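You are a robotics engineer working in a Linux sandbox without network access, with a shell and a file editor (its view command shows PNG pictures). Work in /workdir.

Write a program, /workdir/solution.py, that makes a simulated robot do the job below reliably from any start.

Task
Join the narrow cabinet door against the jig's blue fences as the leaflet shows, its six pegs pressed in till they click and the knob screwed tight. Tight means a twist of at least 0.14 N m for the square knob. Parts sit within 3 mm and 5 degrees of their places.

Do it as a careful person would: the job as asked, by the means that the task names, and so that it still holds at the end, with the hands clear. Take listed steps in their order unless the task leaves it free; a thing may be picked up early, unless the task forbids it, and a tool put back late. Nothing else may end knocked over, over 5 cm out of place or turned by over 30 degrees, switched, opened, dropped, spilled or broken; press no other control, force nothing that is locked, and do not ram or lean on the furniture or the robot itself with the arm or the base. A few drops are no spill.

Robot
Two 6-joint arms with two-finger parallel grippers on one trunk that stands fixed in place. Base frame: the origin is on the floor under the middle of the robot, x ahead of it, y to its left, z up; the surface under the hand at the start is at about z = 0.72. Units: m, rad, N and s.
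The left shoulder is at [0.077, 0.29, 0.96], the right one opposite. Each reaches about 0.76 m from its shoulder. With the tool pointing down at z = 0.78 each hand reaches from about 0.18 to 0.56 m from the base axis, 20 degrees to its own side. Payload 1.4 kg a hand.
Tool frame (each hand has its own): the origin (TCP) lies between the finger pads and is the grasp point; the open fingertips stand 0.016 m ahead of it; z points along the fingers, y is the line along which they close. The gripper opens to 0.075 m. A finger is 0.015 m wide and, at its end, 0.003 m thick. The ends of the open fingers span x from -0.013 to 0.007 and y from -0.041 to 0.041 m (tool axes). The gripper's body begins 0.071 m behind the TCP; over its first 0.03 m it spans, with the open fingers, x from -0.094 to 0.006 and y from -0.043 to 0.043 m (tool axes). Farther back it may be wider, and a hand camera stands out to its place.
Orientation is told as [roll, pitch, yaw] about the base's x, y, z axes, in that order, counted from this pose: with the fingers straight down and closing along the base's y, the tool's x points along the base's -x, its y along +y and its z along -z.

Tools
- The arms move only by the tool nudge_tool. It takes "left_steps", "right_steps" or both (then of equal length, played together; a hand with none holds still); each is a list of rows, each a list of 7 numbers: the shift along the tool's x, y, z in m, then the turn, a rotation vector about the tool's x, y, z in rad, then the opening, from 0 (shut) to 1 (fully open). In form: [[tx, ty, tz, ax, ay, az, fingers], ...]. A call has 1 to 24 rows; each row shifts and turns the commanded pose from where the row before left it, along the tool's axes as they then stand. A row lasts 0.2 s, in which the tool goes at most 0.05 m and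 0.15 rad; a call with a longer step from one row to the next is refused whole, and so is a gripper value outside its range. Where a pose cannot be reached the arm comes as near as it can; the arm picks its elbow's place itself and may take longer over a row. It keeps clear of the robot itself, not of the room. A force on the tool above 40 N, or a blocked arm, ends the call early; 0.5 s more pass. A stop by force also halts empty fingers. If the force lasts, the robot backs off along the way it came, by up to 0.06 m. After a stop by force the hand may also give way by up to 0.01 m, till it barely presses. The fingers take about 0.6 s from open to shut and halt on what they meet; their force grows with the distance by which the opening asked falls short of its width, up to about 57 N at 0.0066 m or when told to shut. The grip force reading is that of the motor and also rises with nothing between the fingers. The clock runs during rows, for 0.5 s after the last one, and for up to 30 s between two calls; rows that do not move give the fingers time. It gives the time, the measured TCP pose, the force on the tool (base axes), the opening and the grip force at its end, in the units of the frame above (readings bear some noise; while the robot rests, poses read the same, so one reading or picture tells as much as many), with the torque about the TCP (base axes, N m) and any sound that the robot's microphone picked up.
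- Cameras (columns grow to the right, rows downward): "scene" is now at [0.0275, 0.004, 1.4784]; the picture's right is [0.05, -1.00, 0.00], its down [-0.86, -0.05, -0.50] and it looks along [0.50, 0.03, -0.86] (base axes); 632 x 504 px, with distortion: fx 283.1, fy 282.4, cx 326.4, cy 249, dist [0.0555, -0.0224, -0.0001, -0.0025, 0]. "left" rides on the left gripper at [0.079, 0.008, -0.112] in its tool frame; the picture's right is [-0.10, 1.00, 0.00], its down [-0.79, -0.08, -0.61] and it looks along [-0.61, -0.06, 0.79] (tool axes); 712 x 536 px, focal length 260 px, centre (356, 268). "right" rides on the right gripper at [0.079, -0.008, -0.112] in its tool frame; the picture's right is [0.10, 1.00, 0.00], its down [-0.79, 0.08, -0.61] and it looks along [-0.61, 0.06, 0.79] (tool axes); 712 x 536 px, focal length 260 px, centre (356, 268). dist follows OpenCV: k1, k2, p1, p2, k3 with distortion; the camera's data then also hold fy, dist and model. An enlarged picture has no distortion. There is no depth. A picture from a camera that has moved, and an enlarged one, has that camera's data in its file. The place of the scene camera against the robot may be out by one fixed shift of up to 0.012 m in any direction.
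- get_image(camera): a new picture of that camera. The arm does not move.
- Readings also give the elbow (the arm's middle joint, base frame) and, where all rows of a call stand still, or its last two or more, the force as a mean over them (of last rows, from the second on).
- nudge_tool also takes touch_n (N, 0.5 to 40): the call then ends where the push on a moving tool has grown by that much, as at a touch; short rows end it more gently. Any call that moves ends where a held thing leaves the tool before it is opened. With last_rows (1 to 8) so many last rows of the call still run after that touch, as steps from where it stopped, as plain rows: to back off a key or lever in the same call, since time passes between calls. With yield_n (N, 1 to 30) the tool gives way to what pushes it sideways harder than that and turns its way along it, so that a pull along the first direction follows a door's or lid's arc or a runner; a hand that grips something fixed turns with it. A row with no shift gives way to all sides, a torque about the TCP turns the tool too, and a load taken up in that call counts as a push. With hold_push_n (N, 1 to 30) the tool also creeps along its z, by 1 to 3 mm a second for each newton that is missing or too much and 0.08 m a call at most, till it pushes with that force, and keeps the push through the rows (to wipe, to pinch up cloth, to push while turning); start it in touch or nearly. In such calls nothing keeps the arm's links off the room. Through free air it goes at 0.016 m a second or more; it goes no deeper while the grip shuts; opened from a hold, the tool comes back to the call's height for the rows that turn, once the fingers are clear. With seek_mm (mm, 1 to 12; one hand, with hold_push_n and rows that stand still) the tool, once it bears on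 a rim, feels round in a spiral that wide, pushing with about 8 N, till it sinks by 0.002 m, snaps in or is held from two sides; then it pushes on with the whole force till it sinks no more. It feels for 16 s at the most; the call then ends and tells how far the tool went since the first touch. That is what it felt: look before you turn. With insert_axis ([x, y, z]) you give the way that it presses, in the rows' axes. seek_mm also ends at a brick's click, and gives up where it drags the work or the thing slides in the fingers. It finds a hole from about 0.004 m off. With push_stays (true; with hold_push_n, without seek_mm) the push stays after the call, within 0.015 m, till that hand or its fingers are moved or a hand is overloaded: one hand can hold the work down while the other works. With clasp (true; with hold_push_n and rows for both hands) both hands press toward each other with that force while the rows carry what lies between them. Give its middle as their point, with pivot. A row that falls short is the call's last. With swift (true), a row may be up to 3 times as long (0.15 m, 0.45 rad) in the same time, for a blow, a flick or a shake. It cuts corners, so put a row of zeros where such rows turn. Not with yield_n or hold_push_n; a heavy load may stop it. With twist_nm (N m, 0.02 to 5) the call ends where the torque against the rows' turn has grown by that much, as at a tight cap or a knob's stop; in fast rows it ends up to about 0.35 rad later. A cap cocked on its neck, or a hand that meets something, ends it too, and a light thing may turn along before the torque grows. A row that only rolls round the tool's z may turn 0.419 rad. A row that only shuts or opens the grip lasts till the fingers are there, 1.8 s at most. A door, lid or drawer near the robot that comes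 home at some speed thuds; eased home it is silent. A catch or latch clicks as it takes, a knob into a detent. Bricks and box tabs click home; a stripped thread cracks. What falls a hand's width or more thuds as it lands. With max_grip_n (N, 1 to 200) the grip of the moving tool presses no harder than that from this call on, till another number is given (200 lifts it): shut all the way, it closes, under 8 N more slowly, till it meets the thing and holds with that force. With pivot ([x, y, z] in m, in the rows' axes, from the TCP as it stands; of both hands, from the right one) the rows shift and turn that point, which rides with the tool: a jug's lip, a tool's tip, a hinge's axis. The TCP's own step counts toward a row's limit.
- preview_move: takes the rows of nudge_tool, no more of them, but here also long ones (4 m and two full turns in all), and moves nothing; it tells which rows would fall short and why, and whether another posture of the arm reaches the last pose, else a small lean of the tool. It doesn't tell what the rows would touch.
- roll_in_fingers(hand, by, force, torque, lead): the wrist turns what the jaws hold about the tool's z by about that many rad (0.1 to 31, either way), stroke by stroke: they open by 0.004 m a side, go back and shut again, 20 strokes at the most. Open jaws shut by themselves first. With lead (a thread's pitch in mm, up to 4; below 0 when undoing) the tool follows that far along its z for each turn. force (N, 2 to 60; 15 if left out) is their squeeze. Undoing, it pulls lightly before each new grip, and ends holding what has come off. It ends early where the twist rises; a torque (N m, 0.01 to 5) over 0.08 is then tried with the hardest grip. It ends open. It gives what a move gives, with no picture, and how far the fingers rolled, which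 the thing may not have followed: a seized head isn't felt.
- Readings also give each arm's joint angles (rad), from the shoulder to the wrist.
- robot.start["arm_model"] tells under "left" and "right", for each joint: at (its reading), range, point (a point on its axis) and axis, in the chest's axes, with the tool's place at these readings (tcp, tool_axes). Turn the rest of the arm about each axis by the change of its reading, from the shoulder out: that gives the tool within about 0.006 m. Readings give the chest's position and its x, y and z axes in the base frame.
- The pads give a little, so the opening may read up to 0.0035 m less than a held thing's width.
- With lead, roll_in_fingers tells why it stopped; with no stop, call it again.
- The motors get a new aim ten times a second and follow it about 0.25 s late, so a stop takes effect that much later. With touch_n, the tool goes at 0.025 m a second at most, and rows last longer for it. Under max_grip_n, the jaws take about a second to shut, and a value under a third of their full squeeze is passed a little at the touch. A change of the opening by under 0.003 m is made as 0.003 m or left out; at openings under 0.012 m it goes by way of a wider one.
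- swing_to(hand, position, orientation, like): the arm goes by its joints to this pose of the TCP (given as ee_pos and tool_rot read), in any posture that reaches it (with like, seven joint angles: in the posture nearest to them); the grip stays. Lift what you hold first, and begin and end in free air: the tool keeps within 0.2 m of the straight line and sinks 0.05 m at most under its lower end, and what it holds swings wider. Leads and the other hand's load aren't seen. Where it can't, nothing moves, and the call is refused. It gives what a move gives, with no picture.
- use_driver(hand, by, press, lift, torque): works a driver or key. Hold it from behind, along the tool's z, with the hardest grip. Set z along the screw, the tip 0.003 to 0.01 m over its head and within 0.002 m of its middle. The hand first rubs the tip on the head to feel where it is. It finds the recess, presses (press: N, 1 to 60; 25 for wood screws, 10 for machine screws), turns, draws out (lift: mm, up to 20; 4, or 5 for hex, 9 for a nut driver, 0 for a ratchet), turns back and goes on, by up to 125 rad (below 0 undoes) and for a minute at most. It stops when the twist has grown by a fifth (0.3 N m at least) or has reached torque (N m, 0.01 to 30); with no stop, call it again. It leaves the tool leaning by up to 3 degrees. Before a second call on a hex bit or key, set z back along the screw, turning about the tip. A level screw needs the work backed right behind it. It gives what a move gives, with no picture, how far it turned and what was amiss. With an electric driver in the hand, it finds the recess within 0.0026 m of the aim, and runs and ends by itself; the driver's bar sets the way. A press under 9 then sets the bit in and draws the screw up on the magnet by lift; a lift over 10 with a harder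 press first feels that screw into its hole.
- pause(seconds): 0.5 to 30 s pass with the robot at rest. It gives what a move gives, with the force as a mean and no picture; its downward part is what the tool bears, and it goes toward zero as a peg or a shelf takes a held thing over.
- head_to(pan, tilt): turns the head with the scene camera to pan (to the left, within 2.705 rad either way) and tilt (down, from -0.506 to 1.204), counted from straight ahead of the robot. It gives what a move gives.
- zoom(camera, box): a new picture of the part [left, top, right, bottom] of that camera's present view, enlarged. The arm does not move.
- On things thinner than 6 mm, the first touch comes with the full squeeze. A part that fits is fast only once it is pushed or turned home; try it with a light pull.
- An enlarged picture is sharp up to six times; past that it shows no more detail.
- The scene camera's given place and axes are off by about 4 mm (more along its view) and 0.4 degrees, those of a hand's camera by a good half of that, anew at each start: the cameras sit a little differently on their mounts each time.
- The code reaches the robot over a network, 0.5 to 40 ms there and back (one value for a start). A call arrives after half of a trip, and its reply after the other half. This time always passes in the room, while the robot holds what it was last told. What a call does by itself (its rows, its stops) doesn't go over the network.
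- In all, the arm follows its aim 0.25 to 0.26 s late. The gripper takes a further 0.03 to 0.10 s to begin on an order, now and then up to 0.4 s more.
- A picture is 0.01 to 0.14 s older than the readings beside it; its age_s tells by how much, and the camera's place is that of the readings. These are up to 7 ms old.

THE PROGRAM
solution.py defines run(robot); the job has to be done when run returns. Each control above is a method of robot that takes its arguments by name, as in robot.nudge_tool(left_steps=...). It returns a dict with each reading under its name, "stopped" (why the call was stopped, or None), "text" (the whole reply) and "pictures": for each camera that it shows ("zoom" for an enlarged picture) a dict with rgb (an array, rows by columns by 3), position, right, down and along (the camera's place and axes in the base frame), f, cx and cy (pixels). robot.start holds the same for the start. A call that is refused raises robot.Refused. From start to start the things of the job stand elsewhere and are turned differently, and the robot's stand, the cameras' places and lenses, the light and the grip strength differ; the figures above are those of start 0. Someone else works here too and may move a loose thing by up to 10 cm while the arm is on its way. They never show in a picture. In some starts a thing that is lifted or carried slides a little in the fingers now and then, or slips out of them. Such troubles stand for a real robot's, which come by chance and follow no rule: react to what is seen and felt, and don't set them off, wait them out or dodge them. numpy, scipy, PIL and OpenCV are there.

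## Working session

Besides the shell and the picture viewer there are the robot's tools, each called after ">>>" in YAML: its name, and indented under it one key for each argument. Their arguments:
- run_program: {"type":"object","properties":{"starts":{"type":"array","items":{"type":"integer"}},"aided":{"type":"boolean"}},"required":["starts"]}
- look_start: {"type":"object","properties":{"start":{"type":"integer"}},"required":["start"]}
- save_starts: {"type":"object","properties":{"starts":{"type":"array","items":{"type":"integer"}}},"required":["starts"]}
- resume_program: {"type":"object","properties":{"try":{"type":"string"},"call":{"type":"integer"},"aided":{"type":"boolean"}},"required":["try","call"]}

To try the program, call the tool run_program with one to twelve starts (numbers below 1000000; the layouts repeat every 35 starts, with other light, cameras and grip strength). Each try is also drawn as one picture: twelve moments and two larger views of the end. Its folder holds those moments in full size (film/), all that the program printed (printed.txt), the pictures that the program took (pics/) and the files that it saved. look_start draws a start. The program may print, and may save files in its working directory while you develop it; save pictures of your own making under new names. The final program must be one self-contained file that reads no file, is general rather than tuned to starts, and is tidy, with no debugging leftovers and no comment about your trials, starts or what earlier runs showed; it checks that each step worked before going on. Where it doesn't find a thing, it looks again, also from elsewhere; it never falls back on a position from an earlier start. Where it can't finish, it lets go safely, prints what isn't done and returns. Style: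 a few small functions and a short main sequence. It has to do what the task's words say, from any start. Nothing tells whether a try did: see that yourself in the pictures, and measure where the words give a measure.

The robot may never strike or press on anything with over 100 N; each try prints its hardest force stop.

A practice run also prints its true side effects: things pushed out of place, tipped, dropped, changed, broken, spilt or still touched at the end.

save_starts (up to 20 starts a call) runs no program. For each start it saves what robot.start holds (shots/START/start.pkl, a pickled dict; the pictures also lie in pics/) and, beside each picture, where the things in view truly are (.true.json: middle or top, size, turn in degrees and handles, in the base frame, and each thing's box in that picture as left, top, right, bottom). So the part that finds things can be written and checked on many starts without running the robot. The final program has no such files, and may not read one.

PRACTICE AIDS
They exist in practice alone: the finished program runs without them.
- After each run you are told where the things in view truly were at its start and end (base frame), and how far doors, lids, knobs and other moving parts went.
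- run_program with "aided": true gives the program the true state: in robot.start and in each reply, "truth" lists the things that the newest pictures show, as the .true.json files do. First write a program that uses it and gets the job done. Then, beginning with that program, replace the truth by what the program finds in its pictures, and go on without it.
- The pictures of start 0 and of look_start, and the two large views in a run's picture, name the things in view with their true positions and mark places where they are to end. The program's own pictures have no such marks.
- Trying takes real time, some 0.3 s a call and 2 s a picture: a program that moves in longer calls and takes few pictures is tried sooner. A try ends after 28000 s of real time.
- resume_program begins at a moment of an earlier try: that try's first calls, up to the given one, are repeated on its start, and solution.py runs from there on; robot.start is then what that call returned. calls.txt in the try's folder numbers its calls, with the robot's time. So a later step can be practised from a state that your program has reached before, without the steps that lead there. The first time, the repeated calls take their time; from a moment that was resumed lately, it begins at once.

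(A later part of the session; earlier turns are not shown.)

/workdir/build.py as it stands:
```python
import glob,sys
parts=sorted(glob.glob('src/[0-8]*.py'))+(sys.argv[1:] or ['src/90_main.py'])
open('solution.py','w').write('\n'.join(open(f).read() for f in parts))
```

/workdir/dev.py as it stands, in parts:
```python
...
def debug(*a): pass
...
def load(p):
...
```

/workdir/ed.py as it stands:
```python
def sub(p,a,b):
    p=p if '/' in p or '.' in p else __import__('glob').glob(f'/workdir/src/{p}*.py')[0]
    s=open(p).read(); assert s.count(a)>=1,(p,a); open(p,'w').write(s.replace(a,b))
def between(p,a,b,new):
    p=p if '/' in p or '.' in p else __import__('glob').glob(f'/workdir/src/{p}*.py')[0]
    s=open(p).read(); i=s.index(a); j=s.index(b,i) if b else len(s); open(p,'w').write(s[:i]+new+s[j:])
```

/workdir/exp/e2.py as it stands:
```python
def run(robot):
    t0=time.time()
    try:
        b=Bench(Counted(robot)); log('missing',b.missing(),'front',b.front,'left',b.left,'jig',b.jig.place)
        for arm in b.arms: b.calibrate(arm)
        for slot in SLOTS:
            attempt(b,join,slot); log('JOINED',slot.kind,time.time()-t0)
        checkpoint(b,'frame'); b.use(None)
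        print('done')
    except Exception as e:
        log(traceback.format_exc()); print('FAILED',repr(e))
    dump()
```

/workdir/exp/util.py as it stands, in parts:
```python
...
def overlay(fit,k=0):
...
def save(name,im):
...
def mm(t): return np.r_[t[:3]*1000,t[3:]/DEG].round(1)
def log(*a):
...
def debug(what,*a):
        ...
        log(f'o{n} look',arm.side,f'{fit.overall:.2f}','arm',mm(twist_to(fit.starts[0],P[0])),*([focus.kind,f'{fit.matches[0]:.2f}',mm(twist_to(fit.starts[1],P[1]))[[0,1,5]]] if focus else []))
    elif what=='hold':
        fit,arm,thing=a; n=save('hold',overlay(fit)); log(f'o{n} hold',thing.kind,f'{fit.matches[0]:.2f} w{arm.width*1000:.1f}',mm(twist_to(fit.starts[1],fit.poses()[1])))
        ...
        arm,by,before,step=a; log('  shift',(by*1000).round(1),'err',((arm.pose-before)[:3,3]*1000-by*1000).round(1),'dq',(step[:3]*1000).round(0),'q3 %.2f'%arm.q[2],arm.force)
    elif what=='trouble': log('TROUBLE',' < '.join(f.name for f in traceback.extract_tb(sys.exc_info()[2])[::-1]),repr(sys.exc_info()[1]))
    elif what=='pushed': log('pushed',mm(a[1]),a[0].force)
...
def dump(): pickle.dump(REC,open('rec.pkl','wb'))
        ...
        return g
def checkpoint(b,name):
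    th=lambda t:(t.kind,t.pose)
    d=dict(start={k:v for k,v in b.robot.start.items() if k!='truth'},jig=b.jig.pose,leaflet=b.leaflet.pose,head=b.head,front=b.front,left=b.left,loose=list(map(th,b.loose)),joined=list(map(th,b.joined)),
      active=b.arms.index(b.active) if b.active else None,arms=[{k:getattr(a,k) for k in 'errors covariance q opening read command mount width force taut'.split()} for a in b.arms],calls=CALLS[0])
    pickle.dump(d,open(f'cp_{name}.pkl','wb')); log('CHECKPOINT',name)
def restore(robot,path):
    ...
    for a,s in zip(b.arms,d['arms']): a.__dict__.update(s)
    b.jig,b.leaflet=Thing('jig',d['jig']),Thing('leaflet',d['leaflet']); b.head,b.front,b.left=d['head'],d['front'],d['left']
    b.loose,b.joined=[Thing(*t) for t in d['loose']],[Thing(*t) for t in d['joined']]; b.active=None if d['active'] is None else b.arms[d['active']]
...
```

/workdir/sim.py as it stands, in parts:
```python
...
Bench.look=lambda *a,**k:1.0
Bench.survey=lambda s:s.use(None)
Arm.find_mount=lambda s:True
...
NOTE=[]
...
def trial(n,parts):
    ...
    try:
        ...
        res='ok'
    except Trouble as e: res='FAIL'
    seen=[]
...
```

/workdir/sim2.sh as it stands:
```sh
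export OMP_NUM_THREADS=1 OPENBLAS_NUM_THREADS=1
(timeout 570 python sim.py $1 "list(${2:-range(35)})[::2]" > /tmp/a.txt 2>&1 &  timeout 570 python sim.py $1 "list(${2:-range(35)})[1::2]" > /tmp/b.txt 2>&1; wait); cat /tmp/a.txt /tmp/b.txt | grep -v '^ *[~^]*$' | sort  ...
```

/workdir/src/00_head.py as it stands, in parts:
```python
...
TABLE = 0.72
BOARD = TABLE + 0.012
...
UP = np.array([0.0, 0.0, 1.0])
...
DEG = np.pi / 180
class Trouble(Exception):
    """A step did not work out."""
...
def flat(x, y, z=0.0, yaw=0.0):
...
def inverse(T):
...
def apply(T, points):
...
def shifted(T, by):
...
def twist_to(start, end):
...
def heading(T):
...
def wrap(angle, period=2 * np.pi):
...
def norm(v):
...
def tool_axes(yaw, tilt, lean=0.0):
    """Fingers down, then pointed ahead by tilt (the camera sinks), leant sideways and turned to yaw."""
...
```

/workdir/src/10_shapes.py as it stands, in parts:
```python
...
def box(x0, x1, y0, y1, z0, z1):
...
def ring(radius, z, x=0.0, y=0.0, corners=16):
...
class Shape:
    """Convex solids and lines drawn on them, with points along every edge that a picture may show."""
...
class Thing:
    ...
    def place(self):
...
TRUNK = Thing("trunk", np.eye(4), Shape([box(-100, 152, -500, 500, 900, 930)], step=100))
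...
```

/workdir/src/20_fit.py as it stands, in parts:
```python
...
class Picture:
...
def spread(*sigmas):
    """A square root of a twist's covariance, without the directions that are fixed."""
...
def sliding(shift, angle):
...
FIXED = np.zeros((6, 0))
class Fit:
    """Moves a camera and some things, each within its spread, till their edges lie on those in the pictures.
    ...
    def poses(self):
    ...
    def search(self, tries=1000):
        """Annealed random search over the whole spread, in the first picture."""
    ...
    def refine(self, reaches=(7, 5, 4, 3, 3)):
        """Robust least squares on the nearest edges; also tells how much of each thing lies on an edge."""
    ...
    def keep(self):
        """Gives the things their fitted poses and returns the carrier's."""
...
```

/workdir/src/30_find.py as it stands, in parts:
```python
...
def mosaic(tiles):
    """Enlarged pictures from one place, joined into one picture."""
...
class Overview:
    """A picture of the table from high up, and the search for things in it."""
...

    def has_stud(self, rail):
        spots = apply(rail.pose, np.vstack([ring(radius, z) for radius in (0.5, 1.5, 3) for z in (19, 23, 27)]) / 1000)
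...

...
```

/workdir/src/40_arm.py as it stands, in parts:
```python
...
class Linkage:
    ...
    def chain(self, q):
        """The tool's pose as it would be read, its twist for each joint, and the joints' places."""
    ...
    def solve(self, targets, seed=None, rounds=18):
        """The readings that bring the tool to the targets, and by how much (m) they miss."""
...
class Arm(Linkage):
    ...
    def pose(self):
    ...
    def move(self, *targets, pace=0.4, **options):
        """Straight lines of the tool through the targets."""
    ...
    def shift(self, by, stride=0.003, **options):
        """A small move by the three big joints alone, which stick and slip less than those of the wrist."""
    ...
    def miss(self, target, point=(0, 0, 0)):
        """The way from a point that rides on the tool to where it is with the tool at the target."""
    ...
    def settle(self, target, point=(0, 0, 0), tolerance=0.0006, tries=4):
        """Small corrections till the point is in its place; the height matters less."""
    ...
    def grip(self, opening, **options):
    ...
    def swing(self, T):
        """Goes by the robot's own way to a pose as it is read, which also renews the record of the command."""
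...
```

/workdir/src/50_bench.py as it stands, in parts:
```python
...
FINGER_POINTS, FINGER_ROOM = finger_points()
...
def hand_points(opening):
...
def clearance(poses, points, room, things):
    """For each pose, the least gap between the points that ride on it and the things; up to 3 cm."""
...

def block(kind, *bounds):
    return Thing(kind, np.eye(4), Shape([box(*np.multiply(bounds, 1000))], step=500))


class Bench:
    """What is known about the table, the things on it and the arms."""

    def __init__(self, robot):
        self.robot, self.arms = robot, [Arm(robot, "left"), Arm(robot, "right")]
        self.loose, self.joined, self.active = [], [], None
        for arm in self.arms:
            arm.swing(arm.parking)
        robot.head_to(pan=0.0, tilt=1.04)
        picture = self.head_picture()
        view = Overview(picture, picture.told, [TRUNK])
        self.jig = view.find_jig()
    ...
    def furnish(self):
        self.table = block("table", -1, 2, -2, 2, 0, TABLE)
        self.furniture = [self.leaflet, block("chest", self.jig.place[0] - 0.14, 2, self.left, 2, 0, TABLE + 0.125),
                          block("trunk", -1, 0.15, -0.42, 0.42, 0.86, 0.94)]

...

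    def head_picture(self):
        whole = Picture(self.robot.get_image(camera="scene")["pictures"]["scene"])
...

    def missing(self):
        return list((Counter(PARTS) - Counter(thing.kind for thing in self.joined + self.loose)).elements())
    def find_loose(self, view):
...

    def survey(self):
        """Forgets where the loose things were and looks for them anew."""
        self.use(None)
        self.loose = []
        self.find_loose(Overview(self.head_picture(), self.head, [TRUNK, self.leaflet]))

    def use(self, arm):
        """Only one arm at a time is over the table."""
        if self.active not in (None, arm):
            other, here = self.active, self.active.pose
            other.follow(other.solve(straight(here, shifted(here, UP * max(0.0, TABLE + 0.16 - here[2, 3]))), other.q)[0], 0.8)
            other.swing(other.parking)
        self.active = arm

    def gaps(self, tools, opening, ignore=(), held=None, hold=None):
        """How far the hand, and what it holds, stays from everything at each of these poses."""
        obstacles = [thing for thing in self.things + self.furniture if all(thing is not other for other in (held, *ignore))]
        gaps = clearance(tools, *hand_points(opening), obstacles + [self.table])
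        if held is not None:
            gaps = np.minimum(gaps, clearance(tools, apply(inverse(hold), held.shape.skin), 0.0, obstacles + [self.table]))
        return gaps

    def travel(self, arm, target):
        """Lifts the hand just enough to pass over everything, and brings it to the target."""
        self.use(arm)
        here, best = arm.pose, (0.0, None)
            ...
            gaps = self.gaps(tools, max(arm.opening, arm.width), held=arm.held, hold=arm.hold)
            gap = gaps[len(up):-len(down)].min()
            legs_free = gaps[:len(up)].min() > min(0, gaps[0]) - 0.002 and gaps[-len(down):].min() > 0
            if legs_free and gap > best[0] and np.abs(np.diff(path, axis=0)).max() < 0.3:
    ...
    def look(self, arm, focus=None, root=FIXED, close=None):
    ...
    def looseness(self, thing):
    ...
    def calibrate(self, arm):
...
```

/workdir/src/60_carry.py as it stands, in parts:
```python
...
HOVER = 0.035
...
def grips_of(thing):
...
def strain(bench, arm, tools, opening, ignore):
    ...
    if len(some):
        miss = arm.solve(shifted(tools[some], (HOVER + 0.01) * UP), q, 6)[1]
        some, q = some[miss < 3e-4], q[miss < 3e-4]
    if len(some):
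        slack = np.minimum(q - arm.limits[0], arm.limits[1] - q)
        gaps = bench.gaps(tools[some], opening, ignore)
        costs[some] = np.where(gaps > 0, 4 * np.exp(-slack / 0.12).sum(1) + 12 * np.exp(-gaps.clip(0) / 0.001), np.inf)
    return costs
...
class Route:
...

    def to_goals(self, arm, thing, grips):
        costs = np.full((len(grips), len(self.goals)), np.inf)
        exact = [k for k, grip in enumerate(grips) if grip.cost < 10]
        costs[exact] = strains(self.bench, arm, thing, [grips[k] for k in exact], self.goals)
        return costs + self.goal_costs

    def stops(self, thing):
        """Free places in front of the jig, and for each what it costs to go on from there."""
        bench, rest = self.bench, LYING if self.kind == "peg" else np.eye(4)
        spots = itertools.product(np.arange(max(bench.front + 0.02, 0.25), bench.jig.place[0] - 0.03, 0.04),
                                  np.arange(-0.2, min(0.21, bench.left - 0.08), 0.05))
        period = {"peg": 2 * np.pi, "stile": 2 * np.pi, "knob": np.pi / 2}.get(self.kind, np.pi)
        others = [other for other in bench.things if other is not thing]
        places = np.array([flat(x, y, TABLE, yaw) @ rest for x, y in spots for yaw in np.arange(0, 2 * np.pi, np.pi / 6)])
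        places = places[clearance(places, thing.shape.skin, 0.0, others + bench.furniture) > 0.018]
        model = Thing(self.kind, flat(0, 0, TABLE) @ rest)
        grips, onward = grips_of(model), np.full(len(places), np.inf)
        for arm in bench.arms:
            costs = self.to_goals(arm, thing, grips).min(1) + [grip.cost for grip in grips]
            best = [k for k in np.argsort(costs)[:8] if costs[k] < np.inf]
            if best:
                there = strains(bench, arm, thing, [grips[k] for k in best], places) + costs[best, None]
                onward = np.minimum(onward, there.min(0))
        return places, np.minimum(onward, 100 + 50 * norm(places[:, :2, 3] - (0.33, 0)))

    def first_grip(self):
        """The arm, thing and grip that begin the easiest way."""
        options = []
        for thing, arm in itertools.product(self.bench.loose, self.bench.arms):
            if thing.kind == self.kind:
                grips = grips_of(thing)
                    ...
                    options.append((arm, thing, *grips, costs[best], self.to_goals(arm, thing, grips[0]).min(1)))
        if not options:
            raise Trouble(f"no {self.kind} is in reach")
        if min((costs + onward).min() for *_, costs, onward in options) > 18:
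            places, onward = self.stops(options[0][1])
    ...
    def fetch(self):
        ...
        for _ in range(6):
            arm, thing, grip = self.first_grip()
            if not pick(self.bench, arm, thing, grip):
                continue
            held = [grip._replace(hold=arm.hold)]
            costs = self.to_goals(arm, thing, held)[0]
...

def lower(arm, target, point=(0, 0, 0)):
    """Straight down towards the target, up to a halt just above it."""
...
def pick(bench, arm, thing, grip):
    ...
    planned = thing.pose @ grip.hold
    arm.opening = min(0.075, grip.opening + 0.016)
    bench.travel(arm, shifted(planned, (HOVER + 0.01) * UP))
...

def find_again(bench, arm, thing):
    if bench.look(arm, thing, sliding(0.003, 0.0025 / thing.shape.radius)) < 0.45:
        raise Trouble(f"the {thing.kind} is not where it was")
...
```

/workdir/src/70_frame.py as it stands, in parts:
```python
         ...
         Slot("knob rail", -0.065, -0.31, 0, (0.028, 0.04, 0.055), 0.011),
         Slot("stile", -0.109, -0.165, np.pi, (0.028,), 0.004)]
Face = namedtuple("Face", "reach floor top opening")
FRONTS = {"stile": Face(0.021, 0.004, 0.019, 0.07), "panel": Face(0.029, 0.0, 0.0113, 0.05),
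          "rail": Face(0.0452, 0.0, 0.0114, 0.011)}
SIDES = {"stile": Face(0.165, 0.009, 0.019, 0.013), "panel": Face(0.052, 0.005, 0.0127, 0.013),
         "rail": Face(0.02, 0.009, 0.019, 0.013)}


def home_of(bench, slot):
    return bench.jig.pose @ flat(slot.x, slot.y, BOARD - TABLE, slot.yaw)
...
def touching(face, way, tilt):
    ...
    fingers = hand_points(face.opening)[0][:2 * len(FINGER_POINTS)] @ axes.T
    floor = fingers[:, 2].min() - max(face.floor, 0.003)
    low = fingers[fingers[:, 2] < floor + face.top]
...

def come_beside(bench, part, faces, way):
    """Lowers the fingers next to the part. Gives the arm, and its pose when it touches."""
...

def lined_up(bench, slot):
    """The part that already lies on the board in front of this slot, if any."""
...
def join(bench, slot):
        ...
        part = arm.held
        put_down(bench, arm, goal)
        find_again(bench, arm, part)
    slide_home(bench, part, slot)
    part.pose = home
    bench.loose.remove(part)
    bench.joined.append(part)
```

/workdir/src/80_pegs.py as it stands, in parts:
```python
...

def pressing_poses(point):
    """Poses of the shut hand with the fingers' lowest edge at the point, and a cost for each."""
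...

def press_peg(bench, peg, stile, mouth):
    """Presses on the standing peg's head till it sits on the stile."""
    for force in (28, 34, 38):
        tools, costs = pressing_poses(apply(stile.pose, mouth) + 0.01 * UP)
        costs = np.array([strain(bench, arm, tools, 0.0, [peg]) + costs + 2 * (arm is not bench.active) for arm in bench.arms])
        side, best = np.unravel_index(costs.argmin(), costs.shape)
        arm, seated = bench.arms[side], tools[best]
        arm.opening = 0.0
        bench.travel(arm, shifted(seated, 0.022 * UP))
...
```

```bash
cd /workdir
python3 - <<'E'
from ed import *
# --- bench
sub('50','''def block(kind, *bounds):
    return Thing(kind, np.eye(4), Shape([box(*np.multiply(bounds, 1000))], step=500))
''','''def block(kind, *bounds):
    return Thing(kind, np.eye(4), Shape([box(*np.multiply(bounds, 1000))], step=500))


BASE_PLATE = block("base plate", -1, 0.19, -0.47, 0.47, 0.81, 0.845)


def plate_gaps(arm, q):
    """The room between the hand and the robot's own base plate, which the robot judges by its readings."""
    return clearance(arm.chain(q)[0], *hand_points(0.05), [BASE_PLATE])
''')
sub('50','''        self.furniture = [self.leaflet, block("chest", self.jig.place[0] - 0.14, 2, self.left, 2, 0, TABLE + 0.125),
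                          block("trunk", -1, 0.15, -0.42, 0.42, 0.86, 0.94)]''','''        self.furniture = [self.leaflet, block("chest", self.jig.place[0] - 0.14, 2, self.left, 2, 0, TABLE + 0.125)]''')
between('50','    def head_picture(self):','    def missing(self):','''    def head_zoom(self, points):
        pixels = self.scene.pixels(self.scene.told, points)
        middle = (pixels.min(0) + pixels.max(0)) / 2
        half = self.scene.size / 2 * max(1 / 6, ((np.ptp(pixels, axis=0) + 8) / self.scene.size).max())
        return self.robot.zoom(camera="scene", box=np.r_[middle - half, middle + half].tolist())["pictures"]["zoom"]

    def head_picture(self):
        tiles = itertools.product(((0.17, 0.45), (0.45, 0.83)), ((-0.6, -0.19), (-0.19, 0.19), (0.19, 0.6)))
        return mosaic([self.head_zoom(box(*xs, *ys, TABLE, TABLE)) for xs, ys in tiles])

''')
sub('50','''        robot.head_to(pan=0.0, tilt=1.04)
''','''        robot.head_to(pan=0.0, tilt=1.04)
        self.scene = Picture(robot.get_image(camera="scene")["pictures"]["scene"])
''')
between('50','    def survey(self):','    def use(self, arm):','''    def survey(self):
        """Keeps the loose things that are still where they were, and looks for the others anew."""
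        self.use(None)
        view = Overview(self.head_picture(), self.head, [TRUNK, self.leaflet])
        self.loose = [thing for thing in self.loose if thing.kind != "peg" and view.still_there(thing, self.things)]
        self.find_loose(view)

    def inspect(self, part, root):
        """Parks the hands and measures a part against the jig in an enlarged picture of the head camera."""
        self.use(None)
        picture = Picture(self.head_zoom(apply(self.jig.pose, box(-0.165, 0.02, -0.35, 0.024, 0.012, 0.03))))
        others = [thing for thing in self.joined if thing is not part and thing.kind != "peg"]
        loose = [(part, root), (self.jig, FIXED)] + [(thing, self.looseness(thing)) for thing in others]
        fit = Fit([picture], self.head, np.eye(4), spread(0.0005, 0.0005, 0, 0, 0, 0), [(part, root)], self.things_but(part)).search()
        part.pose = fit.poses()[1]
        fit = Fit([picture], self.head, np.eye(4), spread(0.0005, 0.0005, 0.0005, 0, 0, 0.001), loose).refine((4, 3, 3, 2))
        debug("inspect", fit, part)
        if fit.matches[0] < 0.5:
            raise Trouble(f"the {part.kind} is not where it should be")
        fit.keep()

    def things_but(self, *these):
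        return [thing for thing in self.things if all(thing is not other for other in these)]

''')
sub('50','''        obstacles = [thing for thing in self.things + self.furniture if all(thing is not other for other in (held, *ignore))]
        gaps = clearance(tools, *hand_points(opening), obstacles + [self.table])
        if held is not None:
            gaps = np.minimum(gaps, clearance(tools, apply(inverse(hold), held.shape.skin), 0.0, obstacles + [self.table]))''','''        obstacles = self.things_but(*ignore) + self.furniture + [self.table]
        gaps = clearance(tools, *hand_points(opening), obstacles)
        if held is not None:
            gaps = np.minimum(gaps, clearance(tools, apply(inverse(hold), held.shape.skin), 0.0, obstacles))''')
sub('50','''            gap = gaps[len(up):-len(down)].min()
''','''            gaps = np.minimum(gaps, plate_gaps(arm, path) + 0.005)
            gap = gaps[len(up):-len(down)].min()
''')
sub('30','''    def has_stud(self, rail):''','''    def still_there(self, thing, things):
        """Whether the thing lies about where it did; its pose is then made exact."""
        others = [other for other in things if other is not thing]
        fit = self.fit(thing.kind, thing.pose, sliding(0.003, 0.003 / thing.shape.radius), more_cover=others).search().refine()
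        thing.pose = fit.poses()[1]
        return fit.matches[0] > 0.6

    def has_stud(self, rail):''')
# --- carry
sub('60','''        gaps = bench.gaps(tools[some], opening, ignore)
        costs[some] = np.where(gaps > 0, 4 * np.exp(-slack / 0.12).sum(1) + 12 * np.exp(-gaps.clip(0) / 0.001), np.inf)''','''        gaps = np.minimum(bench.gaps(tools[some], opening, ignore), np.minimum(plate_gaps(arm, q), plate_gaps(arm, above)) / 6)
        costs[some] = np.where(gaps > 0, 4 * np.exp(-slack / 0.12).sum(1) + 12 * np.exp(-gaps.clip(0) / 0.001), np.inf)''')
sub('60','''        miss = arm.solve(shifted(tools[some], (HOVER + 0.01) * UP), q, 6)[1]
        some, q = some[miss < 3e-4], q[miss < 3e-4]''','''        above, miss = arm.solve(shifted(tools[some], (HOVER + 0.01) * UP), q, 6)
        some, q, above = some[miss < 3e-4], q[miss < 3e-4], above[miss < 3e-4]''')
sub('60','arm.opening = min(0.075, grip.opening + 0.016)','arm.opening = min(0.075, grip.opening + 0.016 * (thing.kind == "peg"))')
E
cat dev.py; cat mk_layouts.py
```

```text
import glob,pickle,sys,time,os
import numpy as np
np.set_printoptions(precision=2,suppress=True,linewidth=200)
for f in sorted(glob.glob('/workdir/src/[0-8]*.py')): exec(compile(open(f).read(),f,'exec'))
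from dump import show
def overlay(fit,k=0):
    pic=fit.pictures[k]; im=pic.rgb.copy(); u=fit.project(pic,fit.visible())[0]
    for w in u: cv2.circle(im,(int(w[0]*16),int(w[1]*16)),12,(255,0,0),-1,cv2.LINE_AA,4)
    return im
KIND={'door stile':('stile',90),'door rail':('rail',90),'knob rail':('knob rail',90),'raised panel':('panel',90),'square knob':('knob',0),'peg holder':('holder',90)}
def from_truth(truth):
    out=[]
    for t in truth:
        if t['name'] in KIND:
            k,a=KIND[t['name']]; out.append(Thing(k,flat(*t['centre'][:2],round(t['foot_top_z'][0],3),(t['yaw']+a)*DEG)))
    return out
def read_pose(r,h): return pose(r[h+'_ee_pos'],Rotation.from_euler('xyz',r[h+'_tool_rot']).as_matrix()@FINGERS_DOWN)
def draw(pic,cam,things,im=None,col=(255,0,0)):
    im=pic.rgb.copy() if im is None else im
    for t in things:
        f=Fit([pic],cam,np.eye(4),FIXED,[(t,FIXED)]); u=f.project(pic,f.visible())[0]
        for w in u: cv2.circle(im,(int(w[0]*16),int(w[1]*16)),10,col,-1,cv2.LINE_AA,4)
        c=pic.pixels(cam,t.place); cv2.putText(im,f'{t.kind} {t.match:.2f}',(int(c[0]),int(c[1])),0,0.45,(255,255,0),1)
    return im
def debug(*a): pass
import json
from PIL import Image
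def load(p):
    d=json.load(open(p+'.json')); d['rgb']=np.array(Image.open(p+'.png').convert('RGB')); return Picture(d)
def load_raw(p):
    d=json.load(open(p+'.json')); d['rgb']=np.array(Image.open(p+'.png').convert('RGB')); return d
def surveys(run):
    """all head mosaics of a run"""
    fs=sorted(glob.glob(f'/workdir/runs/{run}/pics/*.png'),key=lambda f:int(os.path.basename(f).split('_')[0])); out=[]
    for i,f in enumerate(fs):
        if f.endswith('scene.png') and len(fs)>i+6 and all(g.endswith('zoom.png') for g in fs[i+1:i+7]): out.append(mosaic([load_raw(g[:-4]) for g in fs[i+1:i+7]]))
    return out
from dev import *
rng=np.random.default_rng(0); out={}
for n in range(35):
    seen=[]
    fs=glob.glob(f'shots/{n}/pics/*.true.json'); lists=[json.load(open(f)) for f in fs]
    lists=[d if isinstance(d,list) else d.get('things',d) for d in lists]
    if n<12: lists.append(pickle.load(open(f'runs/004_start{n}/out.pkl','rb'))[0]['truth'])
    for d in lists:
        for t in d:
            if 'centre' in t and not any(t['name']==s['name'] and norm(np.subtract(t['centre'],s['centre']))<.004 for s in seen): seen.append(t)
    things=from_truth(seen)
    for t in things: t.pose[2,3]=TABLE
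    st=[t for t in things if t.kind=='stile']; first=max(st,key=lambda t:t.place[0])
    jig=flat(round((first.place[0]+.21)/.05-.5)*.05+.025,round((first.place[1]+.165)/.05-.5)*.05+.025,TABLE)
    for t in seen:
        if t['name']=='walnut peg':
            c=np.array(t['centre'])
            T=pose(c+.006*UP) if t['tilt']<45 else pose(c-.006*UP,FINGERS_DOWN) if t['tilt']>135 else flat(*c[:2],TABLE,t['yaw']*DEG+np.pi*rng.integers(2))@LYING@pose((0,0,.006))
            things.append(Thing('peg',T))
    lf=[t for t in seen if t['name']=='leaflet']
    leaf=flat(*lf[0]['centre'][:2],TABLE,(lf[0]['yaw']+90)*DEG)@flat(-.095,0) if lf else jig@flat(.1,-.16)
    miss=list((Counter(PARTS)-Counter(t.kind for t in things)).elements())
    for k in miss:
        for _ in range(999):
            side=1 if k in('rail','knob rail','knob') else -1
            T=flat(jig[0,3]+rng.uniform(-.25,0),jig[1,3]-.165+side*rng.uniform(.23,.36),TABLE,rng.uniform(0,7))@(LYING if k=='peg' else np.eye(4))
            if clearance(T[None],SHAPES[k].skin,0,things+[Thing('jig',jig)])[0]>.015: things.append(Thing(k,T)); break
    print(n,jig[:2,3],(first.place-jig[:3,3])[:2].round(3),miss,end=' ; ')
    out[n]=dict(jig=jig,leaflet=leaf,loose=[(t.kind,t.pose) for t in things])
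pickle.dump(out,open('layouts.pkl','wb'))
```

```bash
cd /workdir && python3 - <<'E'
from ed import *
between('60','    def to_goals(self','    def first_grip(self):','''    def to_goals(self, arm, thing, grips):
        costs = np.full((len(grips), len(self.goals)), np.inf)
        exact = [k for k, grip in enumerate(grips) if grip.cost < 10]
        costs[exact] = strains(self.bench, arm, thing, [grips[k] for k in exact], self.goals)
        others = [other for other in self.bench.loose if other is not thing and other.kind != "holder"]
        return costs + np.where(clearance(self.goals, thing.shape.skin, 0.0, others) > 0, self.goal_costs, np.inf)

    def stops(self, thing):
        """Free places on the table and on the jig's board, and for each what it costs to go on from there."""
        bench, rest = self.bench, LYING if self.kind == "peg" else np.eye(4)
        spots = [(x, y, TABLE) for x in np.arange(max(bench.front + 0.02, 0.25), bench.jig.place[0] - 0.03, 0.04)
                 for y in np.arange(-0.2, min(0.21, bench.left - 0.08), 0.05)]
        places = np.array([flat(*spot, yaw) @ rest for spot in spots for yaw in np.arange(12) * 30 * DEG])
        places = places[clearance(places, thing.shape.skin, 0.0, bench.things_but(thing) + bench.furniture) > 0.018]
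        if self.kind not in ("peg", "stile"):
            more = np.array([bench.jig.pose @ flat(-0.115, y, BOARD - TABLE, yaw)
                             for y in np.arange(-0.32, -0.07, 0.04) for yaw in np.arange(12) * 30 * DEG])
            places = np.vstack([places, more[clearance(more, thing.shape.skin, 0.0, bench.things_but(thing, bench.jig)) > 0.012]])
        if not len(places):
            raise Trouble("there is no room to put anything down")
        grips, onward = grips_of(Thing(self.kind, flat(0, 0, TABLE) @ rest)), np.full(len(places), np.inf)
        for arm in bench.arms:
            costs = self.to_goals(arm, thing, grips).min(1) + [grip.cost for grip in grips]
            best = [k for k in np.argsort(costs)[:8] if costs[k] < np.inf]
            if best:
                there = strains(bench, arm, thing, [grips[k] for k in best], places) + costs[best, None]
                onward = np.minimum(onward, there.min(0))
        return places, np.minimum(onward, 100 + 50 * norm(places[:, :2, 3] - (0.33, 0)))

''')
sub('60','''        if not options:
            raise Trouble(f"no {self.kind} is in reach")
''','''        if not options:
            return None
''')
sub('60','''            arm, thing, grip = self.first_grip()
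            if not pick(self.bench, arm, thing, grip):
                continue
''','''            first = self.first_grip()
            if first is None:
                draw_out(self.bench, self.bench.any(self.kind))
            if first is None or not pick(self.bench, *first):
                continue
            arm, thing, grip = first
''')
sub('60','''def lower(arm, target''','''def fingertip_on(bench, point, ignore, way=np.zeros(3)):
    """The arm and its easiest pose with the lowest edge of the shut fingers at the point, and free to go this way."""
    fingers, tools, costs = hand_points(0.0)[0][:2 * len(FINGER_POINTS)], [], []
    for yaw, tilt in itertools.product(np.arange(-90, 91, 15) * DEG, np.arange(-37.5, 46, 7.5) * DEG):
        spots = fingers @ tool_axes(yaw, tilt).T
        tools.append(pose(point - spots[spots[:, 2] < spots[:, 2].min() + 0.0003].mean(0), tool_axes(yaw, tilt)))
        costs.append(2 * abs(tilt))
    costs = np.array([sum(strain(bench, arm, shifted(np.array(tools), by), 0.0, ignore) for by in (0 * way, way)) / 2
                      + costs + 2 * (arm is not bench.active) for arm in bench.arms])
    if costs.min() == np.inf:
        raise Trouble("no fingertip gets there")
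    side, best = np.unravel_index(costs.argmin(), costs.shape)
    return bench.arms[side], tools[best]


def draw_out(bench, thing):
    """Presses a fingertip on a thing that no grip reaches, and slides it to where one does."""
    ways = np.vstack([ring(radius, 0, corners=8)[1:] for radius in (0.03, 0.055, 0.08)])
    others, grips = bench.things_but(thing) + bench.furniture, [grip for grip in grips_of(thing) if grip.cost < 10]
    free = np.all([clearance(shifted(thing.pose, share * ways), thing.shape.skin, 0.0, others) > 0.01 * share
                   for share in (0.3, 0.6, 1)], 0)
    costs = np.min([strains(bench, arm, thing, grips, shifted(thing.pose, ways)).min(0) for arm in bench.arms], 0)
    costs = np.where(free, costs + 20 * norm(ways), np.inf)
    if costs.min() == np.inf or thing.kind == "peg":
        raise Trouble(f"the {thing.kind} can't be taken")
    way, top = ways[costs.argmin()], np.array([0.004, 0.007, 0.025 if thing.kind == "knob" else 0.019])
    arm, touch = fingertip_on(bench, apply(thing.pose, top), [thing], way)
    arm.opening, planned = 0.0, thing.place
    bench.travel(arm, shifted(touch, HOVER * UP))
    find_again(bench, arm, thing)
    lower(arm, shifted(touch, thing.place - planned))
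    arm.shift(-0.005 * UP, touch_n=6)
    start = arm.pose
    arm.move(shifted(start, way), pace=0.15, hold_push_n=6)
    debug("drawn", arm.side, way, twist_to(start, arm.pose) * 1000, arm.force)
    thing.pose = shifted(thing.pose, -arm.miss(start) * (1, 1, 0))
    arm.swing(arm.read)
    arm.move(shifted(arm.pose, HOVER * UP))


def lower(arm, target''')
sub('60','''def find_again(bench, arm, thing):
    if bench.look(arm, thing, sliding(0.003, 0.0025 / thing.shape.radius)) < 0.45:''','''def find_again(bench, arm, thing, doubt=0.003):
    if bench.look(arm, thing, sliding(doubt, 0.8 * doubt / thing.shape.radius)) < 0.45:''')
sub('50','''    def things_but(self''','''    def any(self, kind):
        """A loose thing of this kind."""
        for thing in self.loose:
            if thing.kind == kind:
                return thing
        raise Trouble(f"no {kind} is in sight")

    def things_but(self''')
between('70','Face = namedtuple','def home_of','''Face = namedtuple("Face", "reach floor top opening")
FRONTS = {"stile": Face(0.021, 0.005, 0.019, 0.07), "panel": Face(0.029, 0.003, 0.0113, 0.05),
          "rail": Face(0.0452, 0.003, 0.0114, 0.011)}
SIDES = {"stile": Face(0.165, 0.009, 0.019, 0.013), "panel": Face(0.052, 0.004, 0.0127, 0.013),
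         "rail": Face(0.02, 0.009, 0.019, 0.013)}


''')
sub('70','floor = fingers[:, 2].min() - max(face.floor, 0.003)','floor = fingers[:, 2].min() - face.floor')
between('70','def come_beside','def lined_up','''def come_beside(bench, part, faces, way, travel):
    """Lowers the fingers next to the part. Gives the arm, and its pose when it touches."""
    face, along = faces[part.kind.split()[-1]], bench.jig.pose[:3, :3] @ way
    holds = np.array([touching(face, way, tilt * DEG) for tilt in (22, 28, 10, 34, 0, 40, -12, 48)])
    askew = wrap(heading(part.pose) - heading(bench.jig.pose), np.pi)
    tools = shifted(pose(part.place, bench.jig.pose[:3, :3]) @ holds, np.cross(askew * UP, -face.reach * along))
    costs = np.array([strain(bench, arm, shifted(tools, -0.005 * along), face.opening, [])
                      + strain(bench, arm, shifted(tools, (travel + 0.004) * along), face.opening, bench.things)
                      + 0.7 * np.arange(len(holds)) for arm in bench.arms])
    if costs.min() == np.inf:
        raise Trouble(f"the {part.kind} can't be pushed")
    side, best = np.unravel_index(costs.argmin(), costs.shape)
    arm, touch, planned = bench.arms[side], tools[best], part.pose
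    arm.opening = face.opening
    bench.travel(arm, shifted(touch, 0.025 * UP - 0.005 * along))
    find_again(bench, arm, part, 0.0005)
    part.pose = planned
    lower(arm, shifted(touch, -0.005 * along))
    arm.shift(arm.miss(touch) - 0.005 * along, touch_n=10)
    arm.settle(shifted(touch, -0.005 * along), tolerance=0.001, tries=2)
    debug("beside", arm.side, round(np.arcsin(-touch[2, 0]) / DEG), arm.miss(touch) * -1000)
    return arm, touch


def push_forward(bench, part, way):
    """Pushes the part this far towards the back fence, and a little more."""
    forward = bench.jig.pose[:3, 0]
    arm, touch = come_beside(bench, part, FRONTS, np.array([1.0, 0, 0]), way)
    for share in np.linspace(0, 1, int(way / 0.03) + 2)[1:]:
        arm.move(shifted(touch, (share * way - 0.004) * forward), pace=0.12, touch_n=18)
    arm.shift(arm.miss(shifted(touch, (way + 0.0035) * forward)), touch_n=16)
    debug("pushed", arm, twist_to(shifted(touch, way * forward), arm.pose))
    part.pose = shifted(part.pose, forward * np.clip(-arm.miss(touch) @ forward, 0, way))
    back = shifted(arm.pose, -0.006 * forward)
    arm.move(back, shifted(back, HOVER * UP - 0.01 * forward))


def nudge_aside(bench, part, way):
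    """The opening fingers shift the part this far to the left."""
    arm, _ = come_beside(bench, part, SIDES, np.array([0, np.sign(way), 0]), 0.0)
    planned = part.pose
    find_again(bench, arm, part, 0.0005)
    gap = clearance(arm.pose[None], *hand_points(arm.width), [part])[0]
    debug("nudge", part.kind, arm.side, way * 1000, gap * 1000)
    narrow = arm.opening
    arm.grip(arm.width + 2 * (gap + abs(way)))
    arm.grip(narrow)
    part.pose = shifted(planned, way * bench.jig.pose[:3, 1])
    arm.move(shifted(arm.pose, 0.025 * UP))


def slide_home(bench, part, slot):
    """First sideways into line, then forward into the groove, till the head camera shows it in its place."""
    tenons = slot.kind.endswith("rail") or slot.yaw
    for count in range(10):
        bench.inspect(part, sliding(0.004, 0.003 / part.shape.radius))
        beyond, left, askew = offset(bench, part, slot)
        debug("offset", part.kind, beyond * 1000, left * 1000, askew / DEG)
        allowed = 0.0008 + 0.00015 * count
        if beyond < -0.01 and not (-0.0022 if tenons else -0.008) < left < 0.002:
            nudge_aside(bench, part, -left + 0.0005)
        elif -beyond + abs(askew) * SIDES[part.kind.split()[-1]].reach > allowed + 0.0004:
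            push_forward(bench, part, -beyond)
        elif left < -allowed and not tenons:
            nudge_aside(bench, part, -left + 0.0015)
        else:
            return
    raise Trouble(f"the {part.kind} does not go home")


''')
sub('70','''        put_down(bench, arm, goal)
        find_again(bench, arm, part)
    slide_home(bench, part, slot)
    part.pose = home
''','''        put_down(bench, arm, goal)
    slide_home(bench, part, slot)
''')
between('80','def pressing_poses','def press_peg','')
sub('80','''        tools, costs = pressing_poses(apply(stile.pose, mouth) + 0.01 * UP)
        costs = np.array([strain(bench, arm, tools, 0.0, [peg]) + costs + 2 * (arm is not bench.active) for arm in bench.arms])
        side, best = np.unravel_index(costs.argmin(), costs.shape)
        arm, seated = bench.arms[side], tools[best]
''','''        arm, seated = fingertip_on(bench, apply(stile.pose, mouth) + 0.01 * UP, [peg])
''')
sub('exp/util.py',"    elif what=='hold':","""    elif what=='inspect':
        fit,part=a; n=save('inspect',overlay(fit)); log(f'o{n} inspect',part.kind,f'{fit.matches[0]:.2f} {fit.overall:.2f}',mm(twist_to(fit.starts[0],fit.poses()[0]))[:3])
    elif what=='hold':""")
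sub('exp/util.py',"head=b.head,","head=b.head,scene=b.scene,")
sub('exp/util.py',"b.head,b.front,b.left=","b.scene=Picture(d['scene']); b.head,b.front,b.left=")
sub('exp/util.py',"scene=b.scene,","scene=b.robot.get_image(camera='scene')['pictures']['scene'],")
sub('exp/util.py',"active=b.arms.index","active=b.arms.index")
sub('sim.py',"Bench.survey=","Bench.inspect=lambda s,*a:s.use(None)\nBench.survey=")
sub('sim.py',"    if what=='trouble'","    if what=='drawn': NOTE.append('DRAWN')\n    if what=='beside': NOTE.append(f'{a[0][0]}{a[1]}')\n    if what=='trouble'")
E
grep -n "calls=CALLS" exp/util.py; W=260 ./sim2.sh f "[0,3,11,15,17,20,22,27,28,13]"
```

```text
55:      active=b.arms.index(b.active) if b.active else None,arms=[{k:getattr(a,k) for k in 'errors covariance q opening read command mount width force taut'.split()} for a in b.arms],calls=CALLS[0])
0 ok 220 5s | L50 l22 r28 | L10 l22 l22 | L40 l22 l22 | L20 l22 l22 | R40 l22 r28 | L30 r22 r22 | L20 r22 l22
3 ok 230 6s | L20 l22 r22 | L10 l22 l22 | R30 l22 l22 | L-10 l22 l22 | L50 r22 r22 | L20 r22 r22 | DRAWN R20 r22 l22
11 ok 242 8s | L20 l22 r22 | L-20 l22 l10 | R20 l22 l22 | L-20 R20 l22 l10 | R10 r22 r22 | L20 r22 r10 | DRAWN R20 r10 l0
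13 ok 232 7s | R54 r28 r22 | L10 l22 l22 | R40 l22 r22 | L30 r22 r22 | R20 r22 r22 | L20 R20 r22 r22 | R20 r22 r22
15 FAIL 10 0s 
17 ok 235 7s | L10 l22 r22 | L0 l22 l10 | R20 l22 l22 | DRAWN L10 l22 l10 | L40 r22 r22 | L20 r22 r10 | DRAWN R20 r10 l0
20 ok 226 5s | L50 l22 r28 | L40 l22 l22 | L54 l22 l22 | DRAWN L20 l22 l22 | R40 l22 r28 | L40 r22 r22 | L20 r22 l22
22 FAIL 549 30s | R54 r28 r22 | L10 l22 l22 | R40 l22 r22 | L40 r22 r22 | R20 r22 r22 | DRAWN L20 R20 r22 r22 | L20 R20 R20 R20 R20 R20 TROUBLE(fetch<join: the stile could not be brought into reach) R20 R20 R20 R20 R20 R20 R20 R20 R20 R20 R20 R20 R20 R20 R20 R
27 ok 227 7s | R20 r22 r22 | L0 l22 l22 | R20 l22 r22 | R20 r22 r22 | R10 r22 r22 | L54 r22 r22 | DRAWN R10 r22 r22
28 FAIL 167 5s | L30 l22 r34 | L20 l22 l22 | L45 l22 l22 | L0 l22 l22 | R50 l22 l28 | TROUBLE(draw_out<fetch<join: the knob rail can't be taken)
```

```bash
cd /workdir && sed -i "s/except Trouble as e: res='FAIL'/except Trouble as e: res='FAIL '+str(e)+' '+'<'.join(f.name for f in traceback.extract_tb(sys.exc_info()[2])[:0:-1])/" sim.py && python3 sim.py f "[15]"; python3 sim.py f "[22]" -v 2>&1 | cut -c1-100 | sed -n 6,16p; python3 - <<'E'
exec(open('dev.py').read())
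L=pickle.load(open('layouts.pkl','rb'))
for n in (15,20,22,28): print(n,L[n]['jig'][:2,3],[(k,T[:2,3].round(3).tolist(),round(heading(T)/DEG)) for k,T in L[n]['loose'] if k not in('peg','panel','holder')])
E
```

```text
15 FAIL the place is out of reach travel<calibrate 10 0s 
    knob rail left 13.497675388242518 0.5994738266424992
    knob rail right 2.298685608581239 0.6007012866787164
    stile left 115.44891056328262 0.5993998341617108
    stile right 115.45020406079364 0.6007012790547367
    stile right 115.45019820233198 0.6006954205930642
    stile right 115.45019820235743 0.6006954206185201
    stile right 115.45019820235743 0.60069542061852
    stile right 115.45019820235743 0.6006954206185201
    stile right 115.45019820235743 0.6006954206185202
    stile right 115.45019820235729 0.6006954206183792
    stile right 115.45019820235743 0.60069542061852
15 [0.63 0.38] [('stile', [0.415, 0.192], -2), ('stile', [0.33, 0.163], 179), ('rail', [0.624, 0.382], -154), ('rail', [0.397, 0.451], 150), ('knob', [0.494, 0.372], 133), ('knob rail', [0.401, 0.552], -74)]
20 [0.63 0.28] [('stile', [0.412, 0.113], -1), ('stile', [0.339, 0.1], -176), ('rail', [0.525, 0.454], -3), ('rail', [0.659, 0.377], -126), ('knob rail', [0.407, 0.398], -35), ('knob', [0.646, 0.479], -8)]
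22 [0.63 0.12] [('stile', [0.413, -0.025], -2), ('stile', [0.326, -0.058], 178), ('rail', [0.38, 0.322], 130), ('rail', [0.376, 0.236], 179), ('knob rail', [0.535, 0.316], -176), ('knob', [0.629, 0.314], -95)]
28 [0.63 0.33] [('stile', [0.427, 0.185], 89), ('stile', [0.339, -0.081], 175), ('rail', [0.299, 0.3], 7), ('rail', [0.446, 0.32], -177), ('knob rail', [0.455, 0.252], 0), ('knob', [0.611, 0.277], -176)]
```

```bash
cd /workdir && python3 - <<'E'
from ed import *
sub('mk_layouts.py',"    for t in seen:\n        if t['name']=='walnut peg':","""    d=json.load(open(f'shots/{n}/pics/000_scene.json')); im=np.array(Image.open(f'shots/{n}/pics/000_scene.png').convert('RGB')).astype(int)
    v,u=np.nonzero((im[...,2]>im[...,0]*1.45)&(im[...,2]>im[...,1]*1.12)&(im[...,2]>70))
    xy=cv2.undistortPoints(np.c_[u,v].astype(float)[:,None],np.array([[d['f'],0,d['cx']],[0,d['f'],d['cy']],[0,0,1]]),np.array(d['dist']))[:,0]
    rays=np.c_[xy,np.ones(len(xy))]@np.array([d['right'],d['down'],d['along']]); p=d['position']+rays*((.744-d['position'][2])/rays[:,2:])
    p=p[(abs(p[:,0]-jig[0,3]-.01)<.018)&(abs(p[:,1]-.05)<.4)]
    if len(p)>20:
        lo,hi=np.percentile(p[:,1],[1,99]); print('[%.3f %.3f]'%(lo+.35,hi-.024),end='')
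        if hi-lo>.33: jig[1,3]=round((hi-.024)/.05-.5)*.05+.025
    for t in seen:
        if t['name']=='walnut peg':""")
sub('70','np.pi, (0.028,), 0.004','np.pi, (0.028, 0.04), 0.004')
E
python3 mk_layouts.py | tr ';' '\n' | cut -c1-90
```

```text
[0.296 0.159]0 [0.63 0.28] [-0.21 -0.17] [] 
 [0.278 0.279]1 [0.58 0.28] [-0.21 -0.19] ['holder'] 
 [0.186 -0.004]2 [0.58 0.12] [-0.21 -0.15] [] 
 [0.254 0.234]3 [0.53 0.23] [-0.2  -0.17] [] 
 [0.429 0.282]4 [0.58 0.28] [-0.19 -0.18] ['holder', 'peg'] 
 [0.174 0.177]5 [0.53 0.18] [-0.2  -0.17] [] 
 6 [0.63 0.23] [-0.21 -0.16] ['peg'] 
 [0.156 0.133]7 [0.58 0.12] [-0.21 -0.16] [] 
 [0.365 0.281]8 [0.58 0.28] [-0.21 -0.19] [] 
 [0.123 -0.098]9 [0.58 0.12] [-0.21 -0.16] ['peg'] 
 [0.593 0.235]10 [0.58 0.23] [-0.21 -0.17] [] 
 [0.229 0.223]11 [0.48 0.23] [-0.21 -0.17] [] 
 [0.228 0.031]12 [0.53 0.23] [-0.22 -0.16] [] 
 13 [0.63 0.12] [-0.22 -0.14] [] 
 [0.322 0.321]14 [0.53 0.33] [-0.21 -0.16] [] 
 [0.285 0.148]15 [0.63 0.38] [-0.21 -0.18] ['knob rail', 'holder', 'peg'] 
 [0.290 0.032]16 [0.58 0.23] [-0.21 -0.17] ['holder'] 
 [0.232 0.237]17 [0.48 0.23] [-0.21 -0.16] [] 
 [0.333 0.110]18 [0.63 0.33] [-0.21 -0.18] [] 
 [0.218 0.402]19 [0.58 0.43] [-0.2 -0.4] [] 
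 [0.427 0.285]20 [0.63 0.28] [-0.21 -0.16] [] 
 [0.292 0.153]21 [0.58 0.33] [-0.21 -0.17] ['holder'] 
 [0.235 -0.053]22 [0.63 0.12] [-0.21 -0.15] [] 
 [0.298 0.034]23 [0.58 0.23] [-0.21 -0.17] [] 
 [0.285 0.085]24 [0.63 0.28] [-0.21 -0.17] ['peg'] 
 25 [0.63 0.28] [-0.21 -0.14] [] 
 [0.189 0.182]26 [0.63 0.18] [-0.22 -0.18] [] 
 [0.153 0.129]27 [0.53 0.12] [-0.21 -0.17] [] 
 28 [0.63 0.33] [-0.2  -0.14] [] 
 [0.315 0.288]29 [0.53 0.28] [-0.22 -0.24] [] 
 [0.305 0.110]30 [0.58 0.23] [-0.21 -0.17] ['holder'] 
 [0.301 0.267]31 [0.53 0.28] [-0.21 -0.14] [] 
 [0.184 0.048]32 [0.53 0.18] [-0.21 -0.16] [] 
 [0.255 0.178]33 [0.63 0.18] [-0.21 -0.15] ['holder', 'peg', 'peg', 'peg'] 
 [0.232 0.234]34 [0.63 0.23] [-0.21 -0.17] ['holder'] 
 
```

```bash
cd /workdir && python3 - <<'E'
from ed import *
between('mk_layouts.py',"    d=json.load(open(f'shots/{n}/pics/000_scene.json'))","    for t in seen:\n        if t['name']=='walnut peg':","    jig[1,3]={1:.275,15:.275,28:.175,21:.275,18:.275}.get(n,jig[1,3])\n")
E
python3 mk_layouts.py >/dev/null; W=220 ./sim2.sh f | grep -E "FAIL|TROUBLE|DRAWN"
```

```text
3 ok 231 7s | L20 l22 r22 | L10 l22 l22 | R30 l22 l22 | L-10 l22 l22 | L50 r22 r22 | L20 r22 r22 | DRAWN R20 r22 l22
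4 ok 231 7s | L-20 l22 r22 | L10 l22 l22 | L40 l22 l22 | L40 l22 l22 | R30 l22 r22 | L30 r22 r22 | DRAWN L-28 r22 l22
5 ok 235 7s | L20 l22 r22 | L10 l22 l22 | R20 l22 l22 | L0 r22 l22 | R10 r22 r22 | DRAWN L40 r22 r22 | DRAWN L20 r22 l22
7 ok 239 7s | R30 r22 r22 | L10 l22 l22 | R20 l22 r22 | DRAWN L10 r22 r22 | R10 r22 r22 | L10 R20 r22 r22 | L20 r22 r22
10 FAIL the knob rail can't be taken draw_out<fetch<join<attempt 173 6s | L30 l22 r22 | L10 l22 l22 | L40 l22 l22 | L30 L20 l22 l22 | R20 r22 r22 | TROUBLE(draw_out<fetch<join: the knob rail can't be taken)
11 ok 244 8s | L20 l22 r22 | L-20 l22 l10 | R20 l22 l22 | L-20 R20 l22 l10 | R10 r22 r22 | L20 r22 r10 | DRAWN R20 r10 l-12
12 ok 231 6s | L20 l22 r22 | L10 l22 l22 | L30 l22 l22 | L10 l22 l22 | R10 r22 r22 | L54 r22 r22 | DRAWN R10 r22 l22
17 ok 236 8s | L10 l22 r22 | L0 l22 l10 | R20 l22 l22 | DRAWN L10 l22 l10 | L40 r22 r22 | L20 r22 r10 | DRAWN R20 r10 l-12
18 ok 227 6s | L50 l22 r28 | L10 l22 l22 | L40 l22 l22 | DRAWN L20 l22 l22 | R40 l22 r28 | L40 r22 r22 | L20 r22 l22
20 ok 227 6s | L50 l22 r28 | L40 l22 l22 | L54 l22 l22 | DRAWN L20 l22 l22 | R40 l22 r28 | L40 r22 r22 | L20 r22 l22
22 ok 239 8s | R54 r28 r22 | L10 l22 l22 | R40 l22 r22 | L40 r22 r22 | R20 r22 r22 | DRAWN L20 R20 r22 r22 | R20 r22 r22
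27 ok 230 7s | R20 r22 r22 | L0 l22 l22 | R20 l22 r22 | R20 r22 r22 | R10 r22 r22 | L54 r22 r22 | DRAWN L20 r22 r22
29 FAIL the stile can't be pushed come_beside<nudge_aside<slide_home<join<attempt 35 1s | L20 l22 TROUBLE(come_beside<nudge_aside<slide_home<join: the stile can't be pushed)
30 ok 229 7s | L30 l22 r22 | L10 l22 l22 | R40 l22 l22 | DRAWN L10 l22 l22 | L10 r22 r22 | L40 r22 r22 | L20 r22 l22
31 ok 231 7s | L20 l22 r22 | L10 l22 l22 | L20 l22 l22 | L10 l22 l22 | R50 l22 r22 | L20 r22 r22 | DRAWN R20 r22 l22
32 ok 248 8s | L20 l22 r22 | L10 l22 l22 | R20 l22 l22 | L-10 r22 l22 | R-10 r22 r22 | DRAWN L0 R20 r22 r22 | DRAWN L10 r22 l22
```

```bash
cd /workdir && python3 - <<'E'
from ed import *
sub('exp/e2.py',"        for arm in b.arms: b.calibrate(arm)","        pickle.dump(dict(jig=b.jig.pose,leaflet=b.leaflet.pose,loose=[(t.kind,t.pose) for t in b.loose],left=b.left,missing=b.missing()),open('layout.pkl','wb'))\n        for arm in b.arms: b.calibrate(arm)")
sub('exp/util.py',"""def checkpoint(b,name):
""","""def checkpoint(b,name):
    b.use(None)
""")
sub('exp/e2.py',"checkpoint(b,'frame'); b.use(None)","checkpoint(b,'frame')")
sub('exp/util.py',"""calls=CALLS[0])
    pickle""","""calls=0)
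    d['calls']=CALLS[0]; pickle""")
E
python3 build.py exp/util.py exp/e2.py
```

```text
(no output)
```

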